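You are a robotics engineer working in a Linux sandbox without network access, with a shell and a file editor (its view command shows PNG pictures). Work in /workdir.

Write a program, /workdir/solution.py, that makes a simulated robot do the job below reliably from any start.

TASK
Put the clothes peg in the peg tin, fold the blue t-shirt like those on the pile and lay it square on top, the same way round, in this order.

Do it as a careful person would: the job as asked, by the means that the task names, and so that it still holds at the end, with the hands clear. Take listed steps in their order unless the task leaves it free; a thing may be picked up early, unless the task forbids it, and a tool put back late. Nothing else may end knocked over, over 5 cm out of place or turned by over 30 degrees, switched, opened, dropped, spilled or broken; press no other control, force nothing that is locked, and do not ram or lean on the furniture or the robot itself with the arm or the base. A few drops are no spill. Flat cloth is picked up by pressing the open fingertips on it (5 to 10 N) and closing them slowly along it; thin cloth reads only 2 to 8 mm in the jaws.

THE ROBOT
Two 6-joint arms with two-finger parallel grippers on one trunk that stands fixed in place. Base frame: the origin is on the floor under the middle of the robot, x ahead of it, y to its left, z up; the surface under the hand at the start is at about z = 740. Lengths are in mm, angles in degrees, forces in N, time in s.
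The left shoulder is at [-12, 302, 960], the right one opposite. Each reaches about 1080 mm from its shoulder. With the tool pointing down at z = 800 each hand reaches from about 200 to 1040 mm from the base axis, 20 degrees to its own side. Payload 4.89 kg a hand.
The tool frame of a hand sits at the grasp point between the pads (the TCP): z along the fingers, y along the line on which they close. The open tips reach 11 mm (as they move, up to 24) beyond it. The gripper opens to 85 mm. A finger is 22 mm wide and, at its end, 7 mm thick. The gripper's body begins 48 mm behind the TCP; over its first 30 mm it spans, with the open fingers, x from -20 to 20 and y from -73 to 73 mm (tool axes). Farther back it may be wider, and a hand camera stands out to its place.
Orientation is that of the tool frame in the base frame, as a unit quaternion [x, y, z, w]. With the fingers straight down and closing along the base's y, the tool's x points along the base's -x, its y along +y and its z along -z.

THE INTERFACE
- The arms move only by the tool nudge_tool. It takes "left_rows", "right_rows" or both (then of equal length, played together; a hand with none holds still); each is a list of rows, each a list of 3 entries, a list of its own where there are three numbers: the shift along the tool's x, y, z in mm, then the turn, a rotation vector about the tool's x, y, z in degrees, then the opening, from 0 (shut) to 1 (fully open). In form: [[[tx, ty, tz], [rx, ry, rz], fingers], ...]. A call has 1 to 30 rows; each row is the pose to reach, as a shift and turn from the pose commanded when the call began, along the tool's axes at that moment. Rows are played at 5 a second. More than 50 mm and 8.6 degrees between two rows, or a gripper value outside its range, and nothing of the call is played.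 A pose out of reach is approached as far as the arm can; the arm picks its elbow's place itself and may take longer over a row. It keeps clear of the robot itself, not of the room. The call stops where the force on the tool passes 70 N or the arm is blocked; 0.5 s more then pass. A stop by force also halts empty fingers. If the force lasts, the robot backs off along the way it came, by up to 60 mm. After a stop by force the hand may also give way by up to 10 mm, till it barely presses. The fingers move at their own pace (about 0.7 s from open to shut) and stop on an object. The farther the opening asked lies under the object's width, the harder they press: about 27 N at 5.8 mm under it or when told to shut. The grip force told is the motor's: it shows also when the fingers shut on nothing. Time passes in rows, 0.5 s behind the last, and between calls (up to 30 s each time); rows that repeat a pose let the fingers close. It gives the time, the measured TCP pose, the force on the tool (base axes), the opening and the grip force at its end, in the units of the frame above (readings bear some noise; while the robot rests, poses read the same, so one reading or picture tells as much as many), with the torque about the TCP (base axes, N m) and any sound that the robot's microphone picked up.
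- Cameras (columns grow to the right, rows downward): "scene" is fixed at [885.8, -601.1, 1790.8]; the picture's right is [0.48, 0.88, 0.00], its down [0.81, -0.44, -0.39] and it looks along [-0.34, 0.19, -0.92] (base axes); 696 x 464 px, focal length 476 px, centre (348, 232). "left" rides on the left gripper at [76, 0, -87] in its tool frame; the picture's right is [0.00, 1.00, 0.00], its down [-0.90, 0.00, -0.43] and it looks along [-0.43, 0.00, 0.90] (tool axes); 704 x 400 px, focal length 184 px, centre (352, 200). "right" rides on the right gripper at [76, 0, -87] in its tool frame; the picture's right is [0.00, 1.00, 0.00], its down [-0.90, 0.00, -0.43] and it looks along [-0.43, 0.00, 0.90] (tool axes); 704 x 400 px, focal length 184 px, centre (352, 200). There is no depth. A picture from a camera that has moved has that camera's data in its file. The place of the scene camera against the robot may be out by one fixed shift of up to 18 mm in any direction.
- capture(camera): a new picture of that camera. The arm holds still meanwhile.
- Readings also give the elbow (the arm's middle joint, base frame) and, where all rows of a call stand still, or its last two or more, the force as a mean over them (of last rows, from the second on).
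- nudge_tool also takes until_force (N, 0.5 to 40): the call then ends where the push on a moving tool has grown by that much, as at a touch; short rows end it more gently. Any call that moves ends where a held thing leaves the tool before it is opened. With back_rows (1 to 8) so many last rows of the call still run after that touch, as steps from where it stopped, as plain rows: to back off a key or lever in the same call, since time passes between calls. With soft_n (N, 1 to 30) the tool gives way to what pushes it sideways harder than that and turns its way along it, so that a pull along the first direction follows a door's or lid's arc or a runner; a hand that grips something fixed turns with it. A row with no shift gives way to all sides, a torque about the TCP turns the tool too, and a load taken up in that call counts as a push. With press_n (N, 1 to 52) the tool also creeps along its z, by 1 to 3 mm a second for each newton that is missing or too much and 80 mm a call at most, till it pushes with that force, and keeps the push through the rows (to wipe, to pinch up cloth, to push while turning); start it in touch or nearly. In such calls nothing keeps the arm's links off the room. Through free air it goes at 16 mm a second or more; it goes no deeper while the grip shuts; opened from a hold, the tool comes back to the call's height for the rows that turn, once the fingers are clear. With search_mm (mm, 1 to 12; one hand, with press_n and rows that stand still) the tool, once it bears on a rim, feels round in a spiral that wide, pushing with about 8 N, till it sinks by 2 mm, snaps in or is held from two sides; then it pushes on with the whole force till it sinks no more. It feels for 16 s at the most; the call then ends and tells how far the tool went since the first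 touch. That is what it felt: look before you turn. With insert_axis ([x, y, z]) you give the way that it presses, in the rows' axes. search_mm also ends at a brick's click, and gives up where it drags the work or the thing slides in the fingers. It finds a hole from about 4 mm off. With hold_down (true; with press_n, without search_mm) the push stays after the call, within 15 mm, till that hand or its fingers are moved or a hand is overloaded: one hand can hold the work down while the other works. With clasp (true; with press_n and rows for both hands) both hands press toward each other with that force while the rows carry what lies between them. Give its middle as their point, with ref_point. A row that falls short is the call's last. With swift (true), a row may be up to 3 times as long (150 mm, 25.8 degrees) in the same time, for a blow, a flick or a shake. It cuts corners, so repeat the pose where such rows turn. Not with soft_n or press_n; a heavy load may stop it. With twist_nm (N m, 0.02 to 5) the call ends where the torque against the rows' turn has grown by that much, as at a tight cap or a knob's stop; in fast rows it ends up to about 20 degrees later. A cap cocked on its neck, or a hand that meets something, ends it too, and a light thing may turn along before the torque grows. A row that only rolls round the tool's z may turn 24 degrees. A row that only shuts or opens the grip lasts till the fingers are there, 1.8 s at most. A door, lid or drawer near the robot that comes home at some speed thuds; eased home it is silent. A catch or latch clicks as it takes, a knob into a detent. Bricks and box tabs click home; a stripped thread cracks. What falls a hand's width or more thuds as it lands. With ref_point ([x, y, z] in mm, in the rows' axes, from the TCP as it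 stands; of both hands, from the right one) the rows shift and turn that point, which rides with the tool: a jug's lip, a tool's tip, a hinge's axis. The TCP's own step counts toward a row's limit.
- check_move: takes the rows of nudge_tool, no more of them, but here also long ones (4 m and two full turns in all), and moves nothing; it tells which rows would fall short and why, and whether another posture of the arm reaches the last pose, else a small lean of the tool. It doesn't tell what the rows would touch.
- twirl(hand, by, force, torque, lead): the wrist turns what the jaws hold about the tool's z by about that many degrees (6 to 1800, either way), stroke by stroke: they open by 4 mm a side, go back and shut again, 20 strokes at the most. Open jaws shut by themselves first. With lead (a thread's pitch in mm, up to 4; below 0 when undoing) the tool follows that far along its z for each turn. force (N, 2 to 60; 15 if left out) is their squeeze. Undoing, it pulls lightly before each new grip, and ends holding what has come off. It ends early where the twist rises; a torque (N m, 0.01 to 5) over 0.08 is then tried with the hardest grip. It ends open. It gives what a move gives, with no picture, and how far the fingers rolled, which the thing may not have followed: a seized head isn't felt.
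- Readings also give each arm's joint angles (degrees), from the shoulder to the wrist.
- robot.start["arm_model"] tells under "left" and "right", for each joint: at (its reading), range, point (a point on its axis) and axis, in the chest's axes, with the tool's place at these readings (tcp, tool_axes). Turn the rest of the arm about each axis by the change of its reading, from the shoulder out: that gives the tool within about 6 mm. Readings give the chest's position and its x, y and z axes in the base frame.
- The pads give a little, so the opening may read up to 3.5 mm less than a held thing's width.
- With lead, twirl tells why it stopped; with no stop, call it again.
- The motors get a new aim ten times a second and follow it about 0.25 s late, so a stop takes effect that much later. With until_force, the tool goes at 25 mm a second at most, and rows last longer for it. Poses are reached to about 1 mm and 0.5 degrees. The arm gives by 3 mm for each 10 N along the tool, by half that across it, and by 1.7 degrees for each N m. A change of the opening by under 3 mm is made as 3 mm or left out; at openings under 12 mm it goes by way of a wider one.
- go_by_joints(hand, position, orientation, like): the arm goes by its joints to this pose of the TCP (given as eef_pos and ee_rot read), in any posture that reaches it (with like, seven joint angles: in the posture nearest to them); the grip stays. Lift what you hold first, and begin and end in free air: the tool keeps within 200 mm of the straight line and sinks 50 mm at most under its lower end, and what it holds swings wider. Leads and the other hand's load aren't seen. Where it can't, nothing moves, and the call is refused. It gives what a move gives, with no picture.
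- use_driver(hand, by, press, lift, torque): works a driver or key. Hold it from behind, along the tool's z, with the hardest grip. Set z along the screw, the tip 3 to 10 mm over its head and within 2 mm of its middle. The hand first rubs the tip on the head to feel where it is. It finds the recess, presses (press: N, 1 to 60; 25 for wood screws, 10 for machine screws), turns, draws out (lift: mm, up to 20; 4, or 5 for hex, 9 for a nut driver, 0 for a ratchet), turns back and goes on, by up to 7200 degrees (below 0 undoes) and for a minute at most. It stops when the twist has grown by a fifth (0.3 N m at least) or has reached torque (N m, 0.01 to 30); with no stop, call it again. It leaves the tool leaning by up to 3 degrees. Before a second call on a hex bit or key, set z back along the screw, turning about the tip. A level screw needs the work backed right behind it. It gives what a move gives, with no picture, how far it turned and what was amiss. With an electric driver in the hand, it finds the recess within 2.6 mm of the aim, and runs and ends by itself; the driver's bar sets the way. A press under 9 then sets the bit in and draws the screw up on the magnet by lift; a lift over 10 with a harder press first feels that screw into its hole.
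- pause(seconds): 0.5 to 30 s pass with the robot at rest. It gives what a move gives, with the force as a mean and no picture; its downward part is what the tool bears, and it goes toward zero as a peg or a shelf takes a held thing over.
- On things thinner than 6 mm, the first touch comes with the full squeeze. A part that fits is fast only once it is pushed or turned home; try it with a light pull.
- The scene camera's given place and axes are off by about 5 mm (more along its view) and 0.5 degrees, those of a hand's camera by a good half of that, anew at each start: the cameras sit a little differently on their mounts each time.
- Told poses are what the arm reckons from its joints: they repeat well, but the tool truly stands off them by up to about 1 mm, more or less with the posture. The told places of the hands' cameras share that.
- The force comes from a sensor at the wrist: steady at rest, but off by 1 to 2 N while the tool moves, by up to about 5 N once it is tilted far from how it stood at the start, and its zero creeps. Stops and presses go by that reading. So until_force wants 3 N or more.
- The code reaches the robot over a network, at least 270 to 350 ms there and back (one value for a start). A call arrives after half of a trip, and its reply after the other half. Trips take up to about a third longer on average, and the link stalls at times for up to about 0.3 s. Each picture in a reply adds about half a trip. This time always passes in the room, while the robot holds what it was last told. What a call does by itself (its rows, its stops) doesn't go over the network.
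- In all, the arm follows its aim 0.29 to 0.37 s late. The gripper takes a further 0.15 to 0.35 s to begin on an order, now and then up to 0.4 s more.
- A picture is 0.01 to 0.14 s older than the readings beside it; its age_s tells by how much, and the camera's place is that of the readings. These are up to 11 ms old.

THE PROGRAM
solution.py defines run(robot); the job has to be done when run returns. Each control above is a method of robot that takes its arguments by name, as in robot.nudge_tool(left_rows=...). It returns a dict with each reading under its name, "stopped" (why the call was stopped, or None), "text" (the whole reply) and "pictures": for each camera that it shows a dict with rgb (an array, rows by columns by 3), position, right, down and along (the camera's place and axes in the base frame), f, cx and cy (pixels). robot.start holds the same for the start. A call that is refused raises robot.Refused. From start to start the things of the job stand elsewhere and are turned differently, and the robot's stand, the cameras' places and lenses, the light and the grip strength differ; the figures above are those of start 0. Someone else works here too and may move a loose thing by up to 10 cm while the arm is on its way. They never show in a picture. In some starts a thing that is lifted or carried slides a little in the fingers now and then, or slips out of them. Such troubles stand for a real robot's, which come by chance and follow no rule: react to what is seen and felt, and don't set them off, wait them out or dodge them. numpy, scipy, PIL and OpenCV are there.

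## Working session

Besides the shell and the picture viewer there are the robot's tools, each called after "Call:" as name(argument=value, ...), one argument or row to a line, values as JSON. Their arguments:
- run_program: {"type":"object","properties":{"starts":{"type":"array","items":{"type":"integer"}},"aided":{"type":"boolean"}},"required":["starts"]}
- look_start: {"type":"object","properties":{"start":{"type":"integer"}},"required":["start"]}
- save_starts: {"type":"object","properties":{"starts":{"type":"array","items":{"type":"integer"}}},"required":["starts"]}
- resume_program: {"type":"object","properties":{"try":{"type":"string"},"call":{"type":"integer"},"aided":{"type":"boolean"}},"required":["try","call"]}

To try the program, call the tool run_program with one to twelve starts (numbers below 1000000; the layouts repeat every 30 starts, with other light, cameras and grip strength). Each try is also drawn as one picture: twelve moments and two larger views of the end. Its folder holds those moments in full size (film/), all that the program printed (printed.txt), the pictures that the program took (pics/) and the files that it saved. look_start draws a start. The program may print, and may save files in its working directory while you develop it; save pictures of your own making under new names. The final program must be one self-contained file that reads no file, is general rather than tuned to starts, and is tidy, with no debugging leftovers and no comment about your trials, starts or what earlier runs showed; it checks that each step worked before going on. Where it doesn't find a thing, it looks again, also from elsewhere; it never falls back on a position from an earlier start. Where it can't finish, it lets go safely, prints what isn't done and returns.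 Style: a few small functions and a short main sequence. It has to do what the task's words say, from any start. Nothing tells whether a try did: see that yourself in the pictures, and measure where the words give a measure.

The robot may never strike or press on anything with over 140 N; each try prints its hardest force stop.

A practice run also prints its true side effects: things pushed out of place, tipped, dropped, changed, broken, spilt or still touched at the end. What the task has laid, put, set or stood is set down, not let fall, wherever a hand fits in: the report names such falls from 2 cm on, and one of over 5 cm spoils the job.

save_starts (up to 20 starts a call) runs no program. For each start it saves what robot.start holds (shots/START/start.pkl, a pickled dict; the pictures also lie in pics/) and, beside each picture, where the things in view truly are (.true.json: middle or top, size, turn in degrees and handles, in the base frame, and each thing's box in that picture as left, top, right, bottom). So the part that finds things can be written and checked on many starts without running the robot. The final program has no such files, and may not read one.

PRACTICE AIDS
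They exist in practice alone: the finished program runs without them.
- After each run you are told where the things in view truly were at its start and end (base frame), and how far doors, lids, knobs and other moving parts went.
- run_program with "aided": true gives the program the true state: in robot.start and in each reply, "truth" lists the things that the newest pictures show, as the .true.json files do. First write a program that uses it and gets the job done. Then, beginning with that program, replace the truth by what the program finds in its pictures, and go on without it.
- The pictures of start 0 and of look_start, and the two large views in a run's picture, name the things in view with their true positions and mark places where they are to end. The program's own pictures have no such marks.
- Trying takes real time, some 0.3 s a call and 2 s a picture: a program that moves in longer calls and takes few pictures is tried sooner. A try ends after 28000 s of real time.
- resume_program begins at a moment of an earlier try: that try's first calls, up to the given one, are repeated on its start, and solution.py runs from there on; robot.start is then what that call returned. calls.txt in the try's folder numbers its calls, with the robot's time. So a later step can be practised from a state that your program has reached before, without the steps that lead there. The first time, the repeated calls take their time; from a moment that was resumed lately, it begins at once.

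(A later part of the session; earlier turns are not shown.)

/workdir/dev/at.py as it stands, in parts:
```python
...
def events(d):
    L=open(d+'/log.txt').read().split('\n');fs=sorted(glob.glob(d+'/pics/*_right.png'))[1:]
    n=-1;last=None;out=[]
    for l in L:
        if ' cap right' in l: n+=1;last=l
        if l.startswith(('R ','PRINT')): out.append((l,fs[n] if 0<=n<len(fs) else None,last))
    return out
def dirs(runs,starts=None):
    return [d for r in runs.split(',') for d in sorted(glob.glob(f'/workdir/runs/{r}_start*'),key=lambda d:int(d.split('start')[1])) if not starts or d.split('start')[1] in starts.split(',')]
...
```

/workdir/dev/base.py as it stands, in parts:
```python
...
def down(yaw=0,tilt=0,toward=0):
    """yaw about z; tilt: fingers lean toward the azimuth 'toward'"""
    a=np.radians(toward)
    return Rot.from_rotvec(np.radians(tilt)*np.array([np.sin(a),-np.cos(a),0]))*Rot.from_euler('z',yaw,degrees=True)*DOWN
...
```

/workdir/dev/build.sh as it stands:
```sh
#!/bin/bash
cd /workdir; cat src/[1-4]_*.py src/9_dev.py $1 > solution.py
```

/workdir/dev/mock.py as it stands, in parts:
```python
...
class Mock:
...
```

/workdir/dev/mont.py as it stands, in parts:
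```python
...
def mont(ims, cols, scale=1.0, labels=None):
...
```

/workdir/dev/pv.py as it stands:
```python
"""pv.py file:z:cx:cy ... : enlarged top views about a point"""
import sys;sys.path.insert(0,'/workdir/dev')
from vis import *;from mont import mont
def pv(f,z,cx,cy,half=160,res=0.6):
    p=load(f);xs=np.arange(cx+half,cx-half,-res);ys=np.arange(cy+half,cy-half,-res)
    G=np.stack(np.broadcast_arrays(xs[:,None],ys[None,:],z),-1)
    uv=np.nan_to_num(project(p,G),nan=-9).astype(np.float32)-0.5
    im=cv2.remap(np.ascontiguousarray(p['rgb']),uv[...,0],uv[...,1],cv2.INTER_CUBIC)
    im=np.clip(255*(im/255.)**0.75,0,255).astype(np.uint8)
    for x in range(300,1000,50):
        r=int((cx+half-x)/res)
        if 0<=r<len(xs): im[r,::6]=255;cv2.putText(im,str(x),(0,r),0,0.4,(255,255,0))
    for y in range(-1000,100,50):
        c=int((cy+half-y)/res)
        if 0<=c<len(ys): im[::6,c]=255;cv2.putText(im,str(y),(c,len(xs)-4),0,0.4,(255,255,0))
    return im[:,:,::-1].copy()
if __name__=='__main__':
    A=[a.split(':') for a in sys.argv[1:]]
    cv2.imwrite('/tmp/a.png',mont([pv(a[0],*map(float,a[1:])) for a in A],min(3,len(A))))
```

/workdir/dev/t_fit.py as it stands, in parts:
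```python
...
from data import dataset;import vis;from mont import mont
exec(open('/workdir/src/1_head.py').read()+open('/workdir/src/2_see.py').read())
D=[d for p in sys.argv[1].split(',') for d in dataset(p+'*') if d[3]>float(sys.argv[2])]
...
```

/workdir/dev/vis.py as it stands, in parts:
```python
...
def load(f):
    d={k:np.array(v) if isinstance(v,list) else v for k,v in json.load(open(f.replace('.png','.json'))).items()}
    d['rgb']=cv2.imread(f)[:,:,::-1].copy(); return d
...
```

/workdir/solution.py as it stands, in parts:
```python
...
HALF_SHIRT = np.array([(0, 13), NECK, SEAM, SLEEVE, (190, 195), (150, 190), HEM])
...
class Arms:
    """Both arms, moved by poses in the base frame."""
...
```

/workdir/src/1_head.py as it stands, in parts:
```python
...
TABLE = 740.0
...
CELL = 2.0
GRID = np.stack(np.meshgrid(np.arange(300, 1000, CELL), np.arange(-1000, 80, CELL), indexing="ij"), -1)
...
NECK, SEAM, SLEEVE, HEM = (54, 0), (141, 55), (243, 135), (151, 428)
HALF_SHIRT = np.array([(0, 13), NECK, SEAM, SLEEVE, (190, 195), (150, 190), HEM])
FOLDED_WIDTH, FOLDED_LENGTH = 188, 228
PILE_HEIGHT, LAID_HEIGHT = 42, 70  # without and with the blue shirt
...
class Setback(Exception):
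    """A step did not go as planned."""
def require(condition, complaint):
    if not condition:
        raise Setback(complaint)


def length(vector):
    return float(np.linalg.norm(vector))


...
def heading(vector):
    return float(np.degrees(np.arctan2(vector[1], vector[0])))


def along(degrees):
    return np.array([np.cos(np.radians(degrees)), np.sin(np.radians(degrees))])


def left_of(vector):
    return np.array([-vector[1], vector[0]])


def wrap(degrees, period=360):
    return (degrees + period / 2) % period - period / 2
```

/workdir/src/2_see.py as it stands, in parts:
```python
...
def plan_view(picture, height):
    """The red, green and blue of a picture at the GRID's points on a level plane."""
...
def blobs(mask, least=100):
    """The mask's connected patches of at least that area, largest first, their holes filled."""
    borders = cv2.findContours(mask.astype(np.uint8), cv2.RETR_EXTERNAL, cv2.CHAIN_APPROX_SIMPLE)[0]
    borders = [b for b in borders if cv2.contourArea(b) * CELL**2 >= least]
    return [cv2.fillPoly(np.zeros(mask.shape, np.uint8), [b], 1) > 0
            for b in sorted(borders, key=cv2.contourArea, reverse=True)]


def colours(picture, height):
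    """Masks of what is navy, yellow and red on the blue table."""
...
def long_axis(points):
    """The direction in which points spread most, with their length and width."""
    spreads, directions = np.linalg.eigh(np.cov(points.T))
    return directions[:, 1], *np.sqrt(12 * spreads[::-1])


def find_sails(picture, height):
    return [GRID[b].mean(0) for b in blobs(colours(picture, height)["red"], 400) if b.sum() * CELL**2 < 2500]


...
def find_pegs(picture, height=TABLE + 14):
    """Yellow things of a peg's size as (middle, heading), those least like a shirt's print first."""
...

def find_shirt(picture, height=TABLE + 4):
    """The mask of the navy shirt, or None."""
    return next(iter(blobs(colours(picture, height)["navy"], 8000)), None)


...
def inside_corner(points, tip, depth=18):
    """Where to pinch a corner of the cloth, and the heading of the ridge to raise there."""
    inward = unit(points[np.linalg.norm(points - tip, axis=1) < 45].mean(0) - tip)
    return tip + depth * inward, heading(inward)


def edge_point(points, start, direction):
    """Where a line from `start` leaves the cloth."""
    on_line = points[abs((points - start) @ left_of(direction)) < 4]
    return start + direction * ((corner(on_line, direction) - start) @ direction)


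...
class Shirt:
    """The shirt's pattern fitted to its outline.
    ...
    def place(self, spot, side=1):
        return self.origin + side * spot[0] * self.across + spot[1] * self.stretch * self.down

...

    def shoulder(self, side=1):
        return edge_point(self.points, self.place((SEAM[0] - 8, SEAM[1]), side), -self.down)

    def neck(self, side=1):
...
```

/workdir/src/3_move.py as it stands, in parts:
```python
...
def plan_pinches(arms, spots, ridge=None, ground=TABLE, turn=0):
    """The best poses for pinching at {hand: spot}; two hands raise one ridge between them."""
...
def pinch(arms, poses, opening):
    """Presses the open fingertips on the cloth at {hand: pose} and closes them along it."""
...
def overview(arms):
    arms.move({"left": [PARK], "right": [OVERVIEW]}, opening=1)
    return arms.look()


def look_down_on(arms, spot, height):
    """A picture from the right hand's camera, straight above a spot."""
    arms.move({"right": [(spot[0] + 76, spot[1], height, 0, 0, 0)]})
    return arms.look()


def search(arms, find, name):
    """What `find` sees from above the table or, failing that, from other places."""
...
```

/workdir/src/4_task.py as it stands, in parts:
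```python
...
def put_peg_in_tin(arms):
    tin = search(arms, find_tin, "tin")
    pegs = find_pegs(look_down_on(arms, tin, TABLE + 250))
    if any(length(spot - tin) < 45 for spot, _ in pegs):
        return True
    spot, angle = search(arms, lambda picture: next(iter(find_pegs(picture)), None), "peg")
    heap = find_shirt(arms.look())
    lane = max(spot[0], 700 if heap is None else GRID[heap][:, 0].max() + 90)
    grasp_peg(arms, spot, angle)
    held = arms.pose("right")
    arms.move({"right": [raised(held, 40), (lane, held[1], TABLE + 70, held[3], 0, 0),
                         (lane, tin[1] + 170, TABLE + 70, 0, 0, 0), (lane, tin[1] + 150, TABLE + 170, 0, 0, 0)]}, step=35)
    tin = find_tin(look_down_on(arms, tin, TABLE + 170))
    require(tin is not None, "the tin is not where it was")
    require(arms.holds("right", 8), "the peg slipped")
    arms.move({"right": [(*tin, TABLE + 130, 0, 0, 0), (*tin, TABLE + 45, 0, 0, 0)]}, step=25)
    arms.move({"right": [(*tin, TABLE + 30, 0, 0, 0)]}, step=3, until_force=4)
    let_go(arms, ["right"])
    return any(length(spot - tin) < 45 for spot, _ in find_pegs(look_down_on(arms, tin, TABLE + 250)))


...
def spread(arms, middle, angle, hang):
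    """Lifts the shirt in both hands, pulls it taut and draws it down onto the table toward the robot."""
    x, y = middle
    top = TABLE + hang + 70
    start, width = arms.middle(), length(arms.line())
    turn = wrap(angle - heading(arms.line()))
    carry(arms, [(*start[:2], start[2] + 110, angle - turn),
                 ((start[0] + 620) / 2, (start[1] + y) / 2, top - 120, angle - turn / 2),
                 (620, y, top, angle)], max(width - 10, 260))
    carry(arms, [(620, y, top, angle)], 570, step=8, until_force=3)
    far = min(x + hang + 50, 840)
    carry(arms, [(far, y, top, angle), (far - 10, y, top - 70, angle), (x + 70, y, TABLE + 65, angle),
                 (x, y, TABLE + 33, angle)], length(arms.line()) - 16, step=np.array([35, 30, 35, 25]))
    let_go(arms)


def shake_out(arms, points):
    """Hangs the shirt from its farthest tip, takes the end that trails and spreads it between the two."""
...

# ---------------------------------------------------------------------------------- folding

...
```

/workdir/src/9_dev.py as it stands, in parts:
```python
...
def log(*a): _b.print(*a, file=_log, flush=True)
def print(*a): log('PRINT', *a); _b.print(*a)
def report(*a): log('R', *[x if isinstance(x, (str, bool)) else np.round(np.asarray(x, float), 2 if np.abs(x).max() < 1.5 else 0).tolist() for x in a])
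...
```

```bash
cd /workdir; for s in 8 17 19 24; do echo "== $s"; grep -E "pinch<clear_pile" runs/026_start$s/log.txt | sed -E 's/\[[0-9]+ t=[0-9]+\] //' | cut -c1-150 | head -4; done; grep -E "clear_pile" runs/025_start10/log.txt | cut -c1-150| head; echo; sed -n 1,32p runs/026_start15/log.txt | sed -E 's/\[\[.*//' | cut -c1-140; for s in 17 24; do grep -B8 "peg was missed" runs/026_start$s/log.txt | sed -E 's/\[\[.*//' | cut -c1-140; done; for s in 22 23; do grep -B2 -A1 "left the tool" runs/026_start$s/log.txt | grep -v PRINT| cut -c1-200; done
```

```text
== 8
#132 pinch<clear_pile r [522, -359, 836, 0, 0, 0] F[0, 0, 0] g51.1/0 gap361/263 
#133 pinch<clear_pile r [523, -360, 830, 0, 0, 0] F[0, 0, 0] g0.0/20 gap363/263 
#138 pinch<clear_pile r [523, -359, 836, 0, 0, 0] F[0, 0, 0] g51.1/0 gap360/263 
#139 pinch<clear_pile r [524, -359, 830, 0, 0, 0] F[0, 0, 0] g0.0/20 gap362/263 
== 17
#165 pinch<clear_pile r [493, -386, 836, 0, 0, 0] F[1, 1, 0] g50.8/0 gap380/262 
#166 pinch<clear_pile r [493, -386, 829, 0, 0, 0] F[1, 0, 0] g0.0/34 gap382/262 
#171 pinch<clear_pile r [493, -386, 836, 0, 0, 0] F[0, 1, 0] g51.2/0 gap381/262 
#172 pinch<clear_pile r [493, -386, 829, 0, 0, 0] F[0, 1, 0] g0.0/31 gap383/262 
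== 19
#106 pinch<clear_pile r [488, -358, 836, 0, 0, 0] F[0, 0, 0] g51.3/0 gap359/262 
#107 pinch<clear_pile r [489, -358, 813, 0, 0, 0] F[-1, -1, 7] g0.0/31 gap365/262 
#112 pinch<clear_pile r [490, -362, 835, 0, 0, 0] F[0, 0, 0] g51.3/0 gap361/262 
#113 pinch<clear_pile r [490, -362, 828, 0, 0, 0] F[0, 0, 0] g0.0/30 gap363/262 
== 24
#161 pinch<clear_pile r [512, -370, 835, 0, 0, 0] F[0, 0, 0] g51.1/0 gap370/262 
#162 pinch<clear_pile r [512, -370, 825, 0, 0, 0] F[0, 0, 0] g0.0/17 gap372/262 
#167 pinch<clear_pile r [513, -371, 836, 0, 0, 0] F[0, 0, 0] g51.1/0 gap369/263 
#168 pinch<clear_pile r [513, -371, 831, 0, 0, 0] F[0, 0, 0] g0.0/18 gap370/263 
#41 [353 t=331] pinch<clear_pile r [492, -308, 836, 0, 0, 0] F[0, 0, 0] g50.9/0 gap322/262 
#42 [382 t=337] pinch<clear_pile r [492, -307, 816, 0, 0, 0] F[-1, -1, 6] g1.6/23 gap328/262 
#43 [422 t=344] clear_pile<persist r [782, -280, 917, 0, 0, 0] F[0, 0, 0] g1.6/24 gap367/262 
#44 [434 t=346] clear_pile<persist r [770, -280, 810, 0, 0, 0] F[0, 0, 1] g1.6/24 gap381/262 
#45 [444 t=348] let_go<clear_pile r [769, -280, 810, 0, 0, 0] F[0, 0, 1] g51.2/0 gap381/262 
#46 [450 t=350] let_go<clear_pile r [769, -280, 980, 0, 0, 0] F[-1, 0, 0] g51.2/0 gap360/262 

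#1 [3 t=4] overview<search l [420, 130, 1130, 0, 0, 0] F[1, 0, 0] g85.3/0 r [619, -280, 1213, 0, 0, 0] F[0, 1, 0] g85.3/0 gap313/262 
#2 cap right 
#3 [7 t=8] look_down_on<put_peg_in_tin r [790, -735, 989, 0, 0, 0] F[0, 0, 0] g85.3/0 gap593/263 
#4 cap right (502, -775, -93) (504, -777, -94) 
#5 [13 t=12] overview<search l [421, 130, 1130, 0, 0, 0] F[0, 1, 0] g85.3/0 r [620, -280, 1212, 0, 0, 0] F[0, 1, 0] g85.3/0 gap313/262 
#6 cap right 
#7 cap right 
#8 [19 t=17] grasp_peg<put_peg_in_tin r [555, -124, 881, 81, 0, 0] F[0, 1, 0] g47.3/0 gap168/154 
#9 cap right 
#10 [22 t=20] grasp_peg<put_peg_in_tin r [553, -128, 767, 81, 0, 0] F[0, 1, 0] g47.3/0 gap217/144 
#11 [24 t=22] grasp_peg<put_peg_in_tin r [553, -128, 767, 81, 0, 0] F[0, 1, 1] g17.7/45 gap217/145 
#12 [32 t=28] put_peg_in_tin<persist r [749, -585, 909, 0, 0, 0] F[0, 1, 0] g17.7/45 gap545/262 
#13 [34 t=30] look_down_on<put_peg_in_tin r [789, -736, 911, 0, 0, 0] F[0, 1, 1] g17.7/45 gap597/262 
#14 cap right (502, -775, -93) (504, -777, -94) 
#15 [39 t=33] put_peg_in_tin<persist r [719, -756, 784, 0, 0, 0] F[0, 1, 0] g17.7/45 gap619/262 
#16 [42 t=35] put_peg_in_tin<persist r [720, -756, 771, 0, 0, 0] F[0, 1, 2] g17.7/45 gap621/262 
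#17 [43 t=37] let_go<put_peg_in_tin r [720, -756, 770, 0, 0, 0] F[0, 1, 0] g34.5/0 gap621/262 
#18 [44 t=39] let_go<put_peg_in_tin r [720, -756, 940, 0, 0, 0] F[0, 1, 0] g34.5/0 gap601/262 
#19 [46 t=41] look_down_on<put_peg_in_tin r [795, -756, 990, 0, 0, 0] F[0, 1, 0] g34.5/0 gap602/262 
#20 cap right (502, -775, -93) (504, -777, -94) 
#21 [49 t=45] overview<search l [420, 130, 1130, 0, 0, 0] F[1, 0, 0] g85.3/0 r [622, -281, 1216, 0, 0, 0] F[0, 1, 1] g85.3/0 gap315/263 
#22 cap right 
#23 [53 t=49] look_down_on<put_peg_in_tin r [789, -735, 988, 0, 0, 0] F[0, 1, -1] g85.3/0 gap593/263 
#24 cap right (502, -775, -93) (504, -777, -94) 
#25 [57 t=53] overview<search l [420, 130, 1130, 0, 0, 0] F[0, 2, 1] g85.3/0 r [618, -280, 1212, 0, 0, 0] F[0, 0, 0] g85.3/0 gap313/262 
#26 cap right 
#27 [62 t=57] look_down_on<search r [578, -600, 1148, 0, 0, 0] F[1, 0, 0] g85.3/0 gap535/262 
#28 cap right (502, -775, -93) (504, -777, -94) 
#29 cap right (502, -775, -93) (504, -777, -94) 
#30 [66 t=60] grasp_peg<put_peg_in_tin r [719, -757, 881, 0, 0, 0] F[0, 1, 0] g47.3/0 gap606/263 
#31 cap right (502, -775, -93) (504, -777, -94) 
PRINT Setback: the peg is not where it was
#4 cap right (506, -827, -90) (508, -826, -91) 
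#5 [9 t=11] overview<search l [420, 130, 1130, 0, 0, 0] F[0, 0, 0] g85.2/0 r [621, -278, 1211, 0, 0, 0] F[0, 1, 0] g85.2/0 gap311/262 
#6 cap right 
#7 cap right 
#8 [14 t=16] grasp_peg<put_peg_in_tin r [528, -89, 880, 78, 0, 0] F[0, 1, 0] g47.2/0 gap129/128 
#9 cap right 
#10 [18 t=18] grasp_peg<put_peg_in_tin r [531, -89, 768, 78, 0, 0] F[0, 1, 0] g47.2/0 gap185/115 
#11 [20 t=20] grasp_peg<put_peg_in_tin r [531, -89, 768, 78, 0, 0] F[0, 1, 1] g0.0/35 gap185/115 
PRINT Setback: the peg was missed
#6 cap right 
#7 cap right 
#8 [16 t=15] grasp_peg<put_peg_in_tin r [549, -123, 881, -87, 0, 0] F[0, 0, 0] g47.2/0 gap165/103 
#9 cap right 
#10 [20 t=17] grasp_peg<put_peg_in_tin r [555, -125, 880, -87, 0, 0] F[0, 0, 0] g47.2/0 gap169/102 
#11 cap right 
#12 [22 t=20] grasp_peg<put_peg_in_tin r [554, -126, 767, -87, 0, 0] F[0, 0, 1] g47.2/0 gap216/84 
#13 [24 t=22] grasp_peg<put_peg_in_tin r [554, -126, 767, -87, 0, 0] F[0, 0, 1] g0.0/18 gap217/84 
PRINT Setback: the peg was missed
#23 [54 t=46] pinch<shake_out r [500, -292, 766, -63, 0, 0] F[-1, 0, 1] g51.2/0 gap335/262 
#24 [119 t=54] pinch<shake_out r [501, -292, 768, -63, 0, 0] F[-2, 1, 6] g6.4/4 gap334/262 
#25 [160 t=57] shake_out<spread_out l [420, 130, 1130, 0, 0, 0] F[0, -1, 0] g85.1/0 r [548, -166, 1227, -63, 0, 0] F[-1, 1, -1] g0.0/16 gap165/262 stopped in row 12 (right hand): the held thing left t
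#26 [171 t=59] let_go<set_down l [420, 130, 1130, 0, 0, 0] F[0, 0, 0] g51.2/0 r [548, -166, 1227, -63, 0, 0] F[-1, 0, 0] g51.5/0 gap166/262 
--
#212 [4164 t=716] pinch<spread_out l [605, -213, 766, 57, 0, 0] F[-1, 1, 8] g4.8/4 r [438, -472, 765, 57, 0, 0] F[-1, 1, 2] g6.4/4 gap160/97 
#213 [4185 t=720] carry<spread l [621, -132, 1197, 90, 7, -7] F[0, 0, 0] g4.5/3 r [620, -424, 1198, 90, 0, 0] F[-1, 1, -1] g6.4/2 gap154/263 
#214 [4203 t=723] carry<spread l [621, -69, 1199, 90, 4, -4] F[0, 0, -1] g4.5/3 r [619, -486, 1199, 90, 0, 0] F[-1, 1, 0] g0.0/14 gap264/213 stopped in row 9 (right hand): the held thing left the tool
#215 [4210 t=725] let_go<set_down r [619, -486, 1199, 90, 0, 0] F[0, 1, 0] g51.2/0 gap263/213 
#10 [23 t=21] grasp_peg<put_peg_in_tin r [547, -122, 767, 53, 0, 0] F[1, 0, 0] g47.2/0 gap213/141 
#11 [24 t=23] grasp_peg<put_peg_in_tin r [547, -122, 767, 53, 0, 0] F[0, 0, -1] g17.5/27 gap212/141 
#12 [32 t=29] put_peg_in_tin<persist r [748, -602, 912, 0, 0, 0] F[0, 0, 0] g0.0/22 gap550/263 stopped in row 25 (right hand): the held thing left the tool; the commanded pose is now th
#13 [34 t=31] let_go<set_down l [420, 130, 1130, 0, 0, 0] F[-1, 0, 0] g51.2/0 r [749, -602, 912, 0, 0, 0] F[0, 0, 0] g51.2/0 gap550/263 
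```

```bash
cd /workdir; cat > /tmp/t.py <<'E'
import sys;sys.path.insert(0,'/workdir/dev')
from at import *
exec(''.join(open(f).read() for f in sorted(glob.glob('/workdir/src/[1-2]_*.py'))))
ims=[]
for d in dirs('026'):
    L=[l for l in open(d+'/log.txt') if l.startswith('#')];fs=sorted(glob.glob(d+'/pics/*_right.png'))[1:];n=-1
    for i,l in enumerate(L):
        if ' cap right' in l:
            n+=1
            if 'look_down_on<put_peg' in L[i-1] and 'let_go' in L[i-2]:
                p=load(fs[n]);c=p['position'][:2];m=colours(p,754)['yellow']
                yellow = cv2.morphologyEx(m.astype(np.uint8), cv2.MORPH_CLOSE, np.ones((5, 5)))
                print(d[-7:],[(g[0]-c).round().tolist() for g in find_pegs(p)],[np.round(long_axis(GRID[b])[1:]).tolist() for b in blobs(yellow,100) if length(GRID[b].mean(0)-c)<70])
                ims.append(pv(fs[n],754,*c,90,0.6))
cv2.imwrite('/tmp/a.png',mont(ims,6,1))
E
python3 /tmp/t.py
```

```text
_start8 [[2.0, -2.0]] [[56.0, 18.0]]
_start9 [[0.0, 3.0]] [[61.0, 18.0]]
start12 [[-7.0, 1.0]] [[52.0, 17.0]]
start15 [] [[40.0, 17.0]]
start16 [[-0.0, -2.0]] [[63.0, 21.0]]
start17 [[-8.0, -1.0]] [[46.0, 19.0]]
start19 [[4.0, -0.0]] [[62.0, 20.0]]
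start20 [[2.0, 1.0]] [[63.0, 20.0]]
start21 [[-1.0, 3.0]] [[65.0, 19.0]]
start22 [[-7.0, -3.0]] [[46.0, 21.0]]
start23 [[-1.0, -1.0]] [[61.0, 19.0]]
start24 [[3.0, 4.0]] [[61.0, 19.0]]
```

View /tmp/a.png

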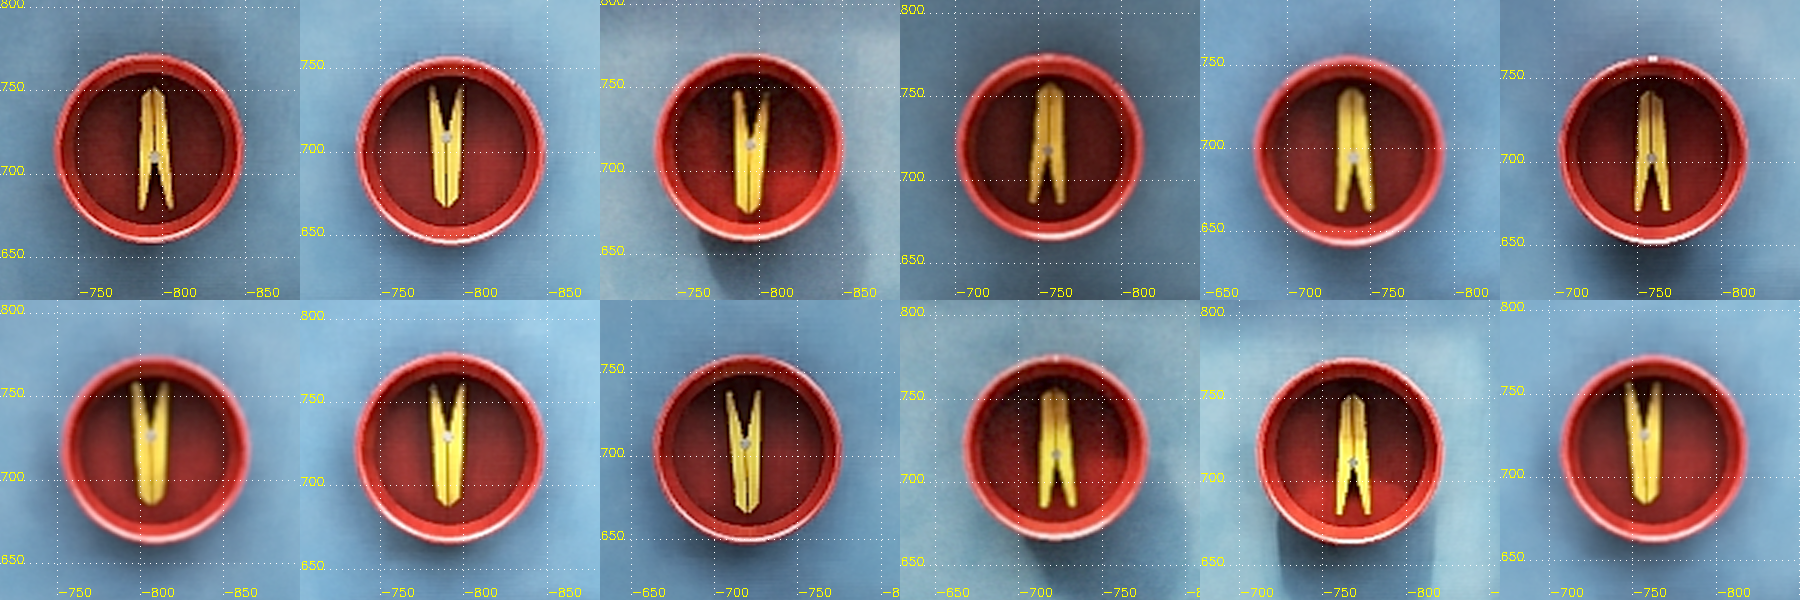

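```bash
cd /workdir; ls -d runs/017*; python3 dev/seq.py 017 0,2,4,6,8,10 1 6; grep -n "def side_hold" -A22 /tmp/src_v17/4_task.py
```

```text
runs/017_start0
runs/017_start1
runs/017_start10
runs/017_start13
runs/017_start14
runs/017_start18
runs/017_start2
runs/017_start3
runs/017_start4
runs/017_start5
runs/017_start6
runs/017_start7
```

View /tmp/a.png

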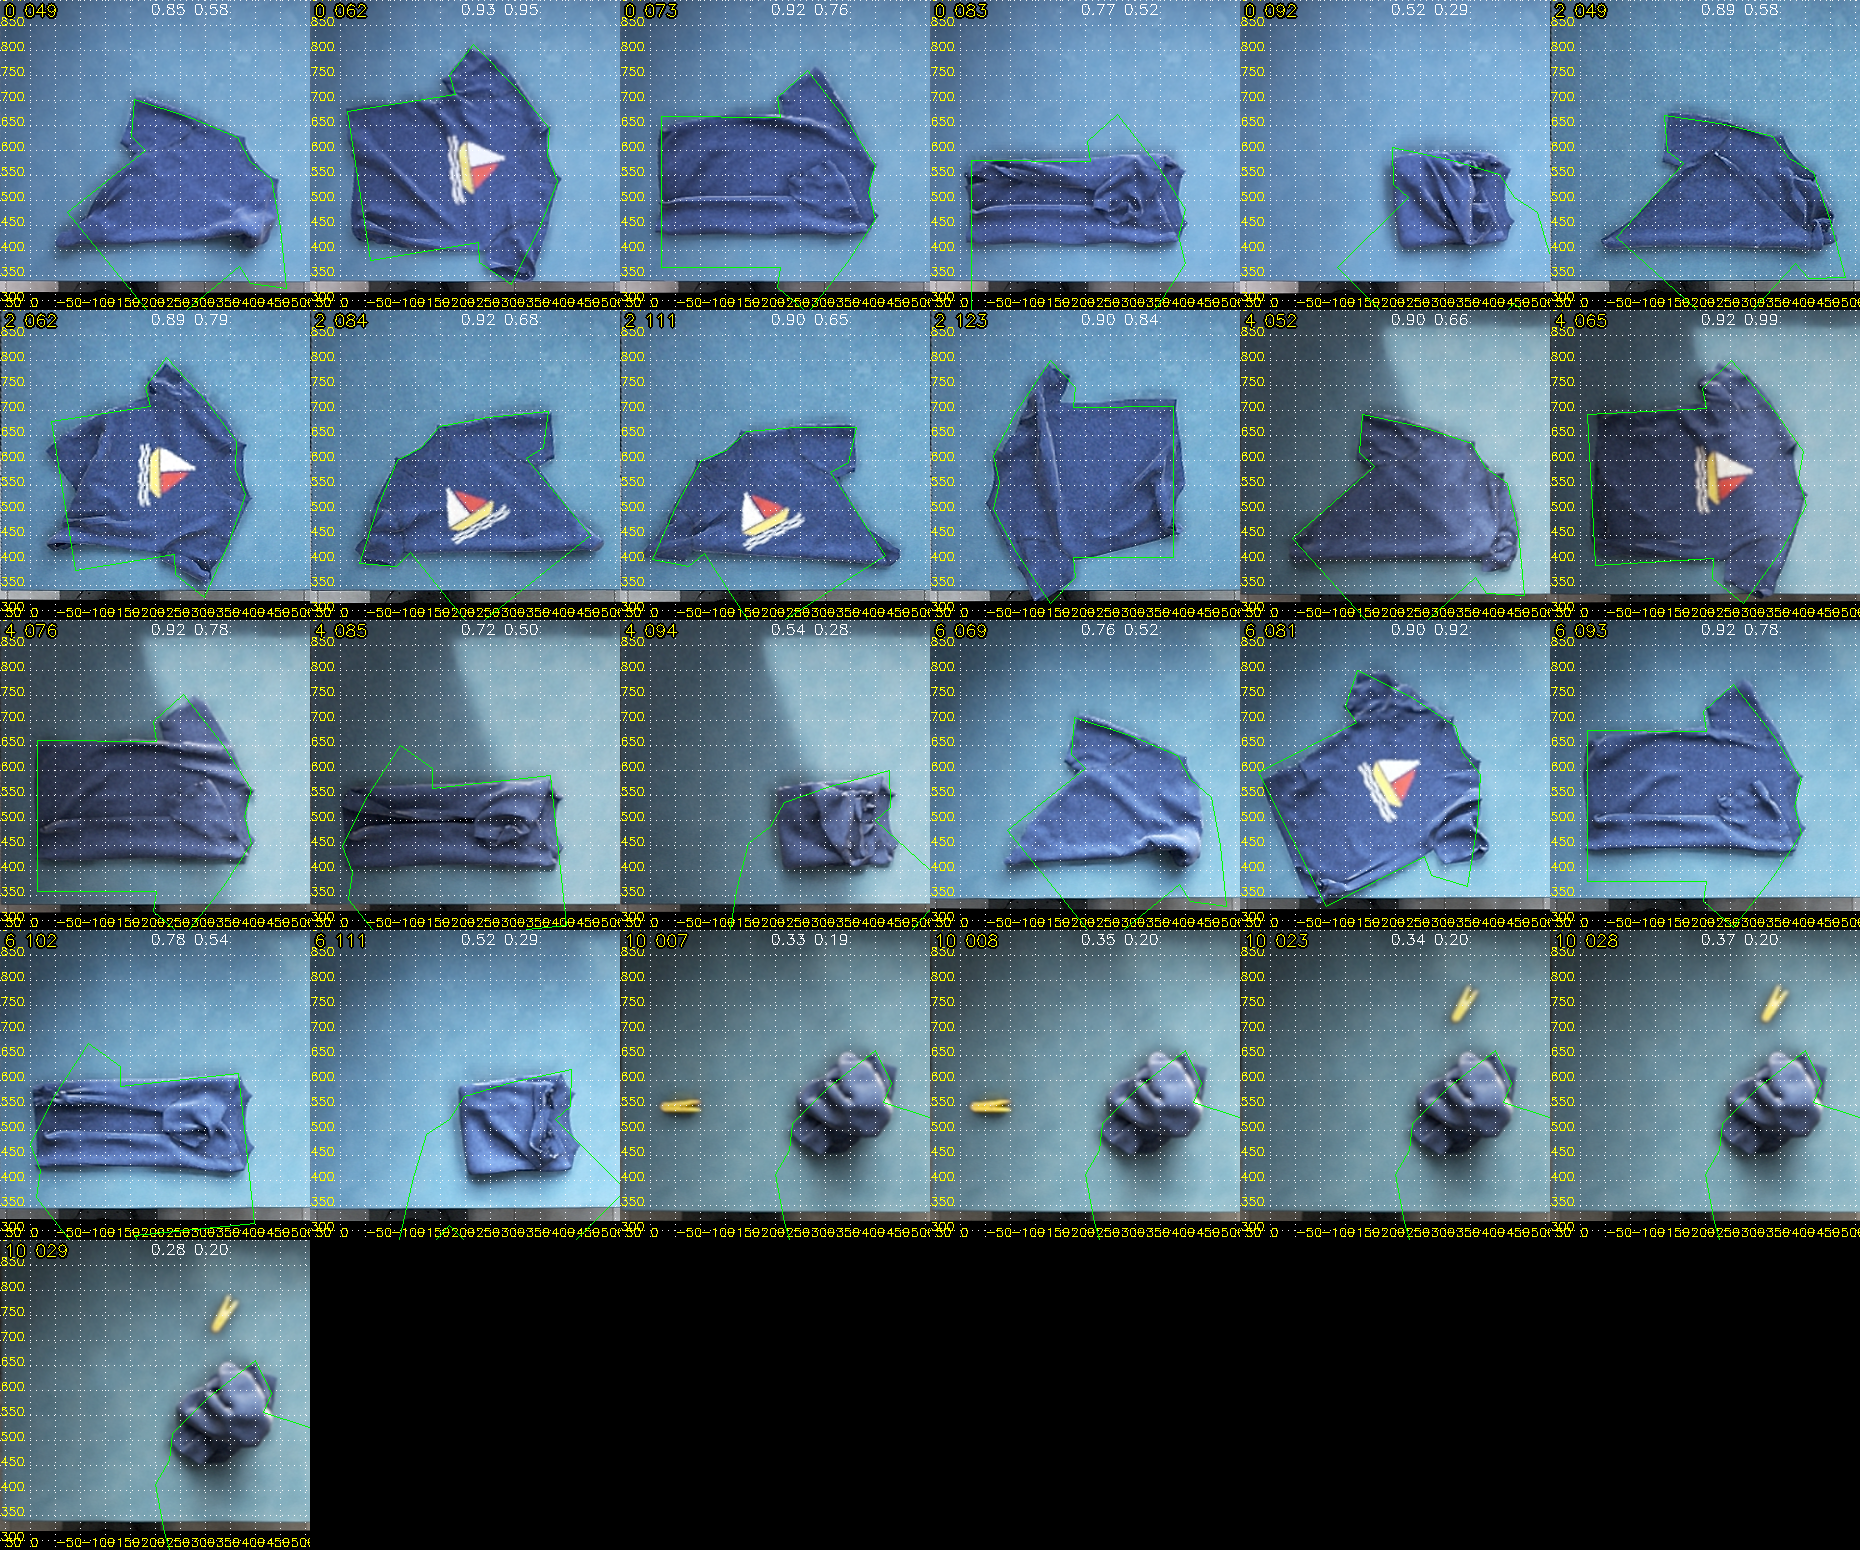

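```bash
cd /workdir; cp -r src /tmp/src_v26; python3 - <<'E'
import re
p='src/2_see.py';s=open(p).read()
s=s.replace('''    def shoulder(self, side=1):
        return edge_point(self.points, self.place((SEAM[0] - 8, SEAM[1]), side), -self.down)
''','''    def shoulder(self, side=1, out=SEAM[0] - 8):
        """The shoulder's edge that far from the middle, where it lies as the pattern has it."""
        expected = self.place((out, np.interp(out, *np.transpose([NECK, SEAM]))), side)
        edge = edge_point(self.points, expected, -self.down)
        require(length(edge - expected) < 22, "the shoulder is turned over")
        return edge
''')
s=s.replace('''def find_shirt(''','''def sees_peg_in(picture, tin):
    """Whether something yellow lies on the red bottom of the tin."""
    _, green, blue = plan_view(picture, TABLE + 14)
    return ((green > 1.4 * blue + 4) & (np.linalg.norm(GRID - tin, axis=2) < 42)).sum() * CELL**2 > 400


def find_shirt(''')
open(p,'w').write(s)
p='src/4_task.py';s=open(p).read()
s=s.replace('''    pegs = find_pegs(look_down_on(arms, tin, TABLE + 250))
    if any(length(spot - tin) < 45 for spot, _ in pegs):
''','''    if sees_peg_in(look_down_on(arms, tin, TABLE + 250), tin):
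''').replace('''    return any(length(spot - tin) < 45 for spot, _ in find_pegs(look_down_on(arms, tin, TABLE + 250)))''','''    return sees_peg_in(look_down_on(arms, tin, TABLE + 250), tin)''')
s=s.replace("max(width - 10, 260))","width - 10)")
a=s.index('def side_hold');b=s.index('# ---------------------------------------------------------------------------------- folding')
s=s[:a]+'''def plan_hold(arms, first, second, angle):
    """Poses for two spots, the left hand at the first one unless the arms would cross."""
    for left, right in ((first, second), (second, first)):
        turn = wrap(angle - heading(left - right))
        with suppress(Setback):
            require(abs(turn) < 118, "the arms would cross")
            return plan_pinches(arms, {"left": left, "right": right}, turn=turn)
    raise Setback("the cloth is out of reach")


def shoulder_hold(arms, shirt):
    """How to hang the shirt by its shoulders, which squares its front with its back."""
    with suppress(Setback):
        spots = [shirt.shoulder(side, SHOULDER_OUT) + 13 * shirt.down for side in (1, -1)]
        report("hold shoulders", *spots)
        return plan_hold(arms, *sorted(spots, key=lambda spot: -spot @ along(105)), 90), (395, -240), 90, 420
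    return None


def side_hold(arms, shirt, front_up):
    """How to hang the shirt by one side: if it can be done, so that it ends front up, collar to the left."""
    lengthwise = abs(shirt.down[0]) > 0.8
    best = (-1 if front_up else 1) * np.sign(left_of(shirt.down) @ shirt.across) if lengthwise else 1
    for side, (upper, slant) in product((best, -best), ((shirt.shoulder, 0), (shirt.sleeve, 16))):
        with suppress(Setback):
            hem, top = (inside_corner(shirt.points, tip)[0] for tip in (shirt.hem(side), upper(side)))
            require(220 < length(hem - top) < 430, "that side does not lie free")
            if not slant:
                shirt.shoulder(side, NECK[0] + 15)
            poses = plan_hold(arms, top, hem, 90)
            hem_side = 1 if length(poses["left"][:2] - hem) < 1 else -1
            report("hold", side, slant, hem, top, hem_side)
            return poses, (420, -250 + 28 * hem_side), 90 - slant * hem_side, 390
    return None


def spread_out(arms):
    """Spreads and turns the shirt until it lies flat and front up, its collar to the left."""
    since_shaken, since_squared = [], 9
    for _ in range(12):
        picture = overview(arms)
        mask = find_shirt(picture)
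        shirt = Shirt(search(arms, find_shirt, "shirt") if mask is None else mask)
        front_up = any(length(sail - shirt.place((0, 165))) < 70 for sail in find_sails(picture, TABLE + 4))
        report("state", shirt.match, shirt.openness, front_up, heading(shirt.down), shirt.stretch)
        if front_up and shirt.openness > 0.8 and shirt.match > 0.88 and shirt.down[1] < -0.85 and since_squared < 4:
            return shirt
        since_shaken.append(shirt.openness)
        stuck = len(since_shaken) > 6 or (len(since_shaken) > 3 and max(since_shaken[-2:]) < 0.72)
        hold = None
        if not stuck and shirt.openness > 0.4:
            if (since_squared > 2 or shirt.down[1] > 0.7) and shirt.match > 0.84:
                hold = shoulder_hold(arms, shirt)
            since_squared = 0 if hold else since_squared + 1
            hold = hold or side_hold(arms, shirt, front_up)
        if hold:
            pinch(arms, hold[0], 0.55)
            spread(arms, *hold[1:])
        else:
            since_shaken, since_squared = [], 9
            shake_out(arms, shirt.points)
    raise Setback("the shirt does not lie flat")


'''+s[b:]
open(p,'w').write(s)
p='src/1_head.py';s=open(p).read()
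s=s.replace("FOLDED_WIDTH, FOLDED","SHOULDER_OUT = 100  # from the shirt's middle to where it is hung by its shoulders\nFOLDED_WIDTH, FOLDED",1)
open(p,'w').write(s)
E
cat dev/t_hold.py; cat dev/dry.py | head -50; grep -n "R state" -B1 runs/026_start19/log.txt | cut -c1-80 | head
```

```text
import sys,os,time;sys.path.insert(0,'/workdir/dev')
from pv import *;from ds import dataset;import mock
os.makedirs('/tmp/dry',exist_ok=True);os.chdir('/tmp/dry');open('log.txt','w')
exec(open('/workdir/solution.py').read())
ims=[];names=[]
arms=Arms(mock.Mock(18))
for e in dataset(sys.argv[1].split(',')):
    p=load(e['f']);m=find_shirt(p);s=Shirt(m)
    if s.openness<0.4: continue
    res,half,cx,cy=2.6,310,590,-250;im=pv(e['f'],744,cx,cy,half,res)
    px=lambda q:(int((cy+half-q[1])/res),int((cx+half-q[0])/res))
    P=[s.place(q,1) for q in HALF_SHIRT]+[s.place(q,-1) for q in HALF_SHIRT[::-1]]
    cv2.polylines(im,[np.int32([px(q) for q in P])],True,(0,255,0),1)
    fu=any(length(sail - s.place((0, 165))) < 70 for sail in find_sails(p, TABLE + 4))
    t=time.time()
    if fu and s.openness > 0.8 and s.match > 0.86 and abs(s.down[1]) > 0.85:
        hem = corner(s.points, s.down - s.across, s.hem(), HEM[0] - HEM_WIDTH / 2)
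        sh = corner(s.points, s.across - 0.3 * s.down, s.neck(), 55)
        for q in(hem,sh): cv2.circle(im,px(q),4,(0,255,255),-1)
        for q in(s.hem(),s.neck()): cv2.circle(im,px(q),2,(255,255,255),-1)
        try: plan_pinches(arms, by_hand(hem - 14 * unit(hem-sh), sh + 16 * unit(hem-sh)));tag='F'
        except Setback: tag='F unreach'
    else:
        h=side_hold(arms,s);tag='none'
        if h:
            tag=''
            for k,q in h[0].items(): cv2.circle(im,px(q),4,(0,0,255) if k=='right' else (255,0,255),-1)
    cv2.putText(im,f'{s.match:.2f} {s.openness:.2f} {tag} {time.time()-t:.1f}s',(30,34),0,0.45,(255,255,255))
    ims.append(im);names.append(e['name'])
cv2.imwrite('/tmp/a.png',mont(ims,8,1,names))
"""dry run of the steps on recorded pictures"""
import sys,os,inspect,glob,traceback;sys.path.insert(0,'/workdir/dev')
import vis,mock
os.makedirs('/tmp/dry',exist_ok=True);os.chdir('/tmp/dry');open('log.txt','w')
exec(open('/workdir/solution.py').read())
R='/workdir/runs/'
def test(name,pics,f,mirror=False):
    log('=====',name)
    m=mock.Mock(18);q=list(pics)
    def cap(camera):
        p=vis.load(R+(q.pop(0) if len(q)>1 else q[0]))
        if mirror:
            M=np.array([1,-1,1]);p['position']=p['position']*M+[0,-480,0];p['along']=p['along']*M;p['down']=p['down']*M;p['right']=-p['right']*M;p['rgb']=p['rgb'][:,::-1].copy()
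        return {'pictures':{camera:p}}
    m.capture=cap
    arms=Arms(_Spy(m))
    try: log('->',f(arms))
    except Exception: log(traceback.format_exc()[-500:])
if __name__=='__main__':
    test('peg',['008_start18/pics/013_right.png','../shots/18/pics/000_right.png','../shots/18/pics/000_left.png']+['../shots/18/pics/000_left.png']*3+['008_start18/pics/013_right.png'],put_peg_in_tin)
    test('heap',['008_start18/pics/013_right.png','008_start18/pics/020_left.png'],lambda a:tend_shirt(a,[]))
    test('side',['009_start18/pics/033_right.png'],lambda a:tend_shirt(a,[]))
    P=['009_start18/pics/060_right.png','014_start18/pics/073_right.png','014_start18/pics/082_right.png','014_start18/pics/093_right.png','008_start18/pics/013_right.png','008_start18/pics/013_right.png','016_start18/pics/108_right.png','016_start18/pics/108_right.png','016_start18/pics/121_right.png']
    test('fold',P,lambda a:tend_shirt(a,[]))
    test('fold mirrored',P[:3],lambda a:tend_shirt(a,[]),True)
    test('lay mirrored',P[3:4],lambda a:lay_on_pile(a,along(-90),np.array([490,-440]),along(0)),True)
23-#22 cap right [[551, -437, 741], [531, -386, 742], [548, -277, 741], [616, -4
24:R state 0.25 0.19 False -93.0 0.84
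--
37-#35 cap right [[421, -48, 754], [547, -239, 763], [412, -420, 756], [709, -21
38:R state 0.87 0.62 True 132.0 0.84
--
48-#44 cap right [[417, -31, 755], [641, -41, 742], [766, -341, 741], [492, -370
49:R state 0.94 0.88 False 90.0 1.0
--
59-#53 cap right [[681, -44, 742], [420, -39, 744], [523, -367, 747], [725, -337
```

```bash
cd /workdir; dev/build.sh; cat > dev/t_hold2.py <<'E'
import sys,os,time;sys.path.insert(0,'/workdir/dev')
from at import *;import mock
os.makedirs('/tmp/dry',exist_ok=True);os.chdir('/tmp/dry');open('log.txt','w')
E=[(d,e) for d in dirs(sys.argv[1],sys.argv[2] if len(sys.argv)>2 else None) for e in events(d) if e[0].startswith('R state')]
exec(open('/workdir/solution.py').read())
ims=[];names=[]
arms=Arms(mock.Mock(18))
for d,e in E:
    p=load(e[1]);m=find_shirt(p);s=Shirt(m)
    if s.openness<0.4 or len(ims)>=40: continue
    res,half,cx,cy=2.6,310,590,-250;im=pv(e[1],744,cx,cy,half,res)
    px=lambda q:(int((cy+half-q[1])/res),int((cx+half-q[0])/res))
    P=[s.place(q,1) for q in HALF_SHIRT]+[s.place(q,-1) for q in HALF_SHIRT[::-1]]
    cv2.polylines(im,[np.int32([px(q) for q in P])],True,(0,255,0),1)
    fu=any(length(sail - s.place((0, 165))) < 70 for sail in find_sails(p, TABLE + 4))
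    t=time.time()
    for h,r,th in ((shoulder_hold(arms,s),6,2),(side_hold(arms,s,fu),3,-1)):
        if h:
            for k,q in h[0].items(): cv2.circle(im,px(q),r,(0,0,255) if k=='right' else (0,255,255),th)
    cv2.putText(im,f'{s.match:.2f} {s.openness:.2f} {time.time()-t:.1f}s',(30,34),0,0.45,(255,255,255))
    ims.append(im);names.append(d.split('start')[1]+' '+e[1][-13:-10])
cv2.imwrite('/tmp/a.png',mont(ims,8,1,names))
E
python3 dev/t_hold2.py 026 8,15,16,19,22,23,24
```

```text
(no output)
```

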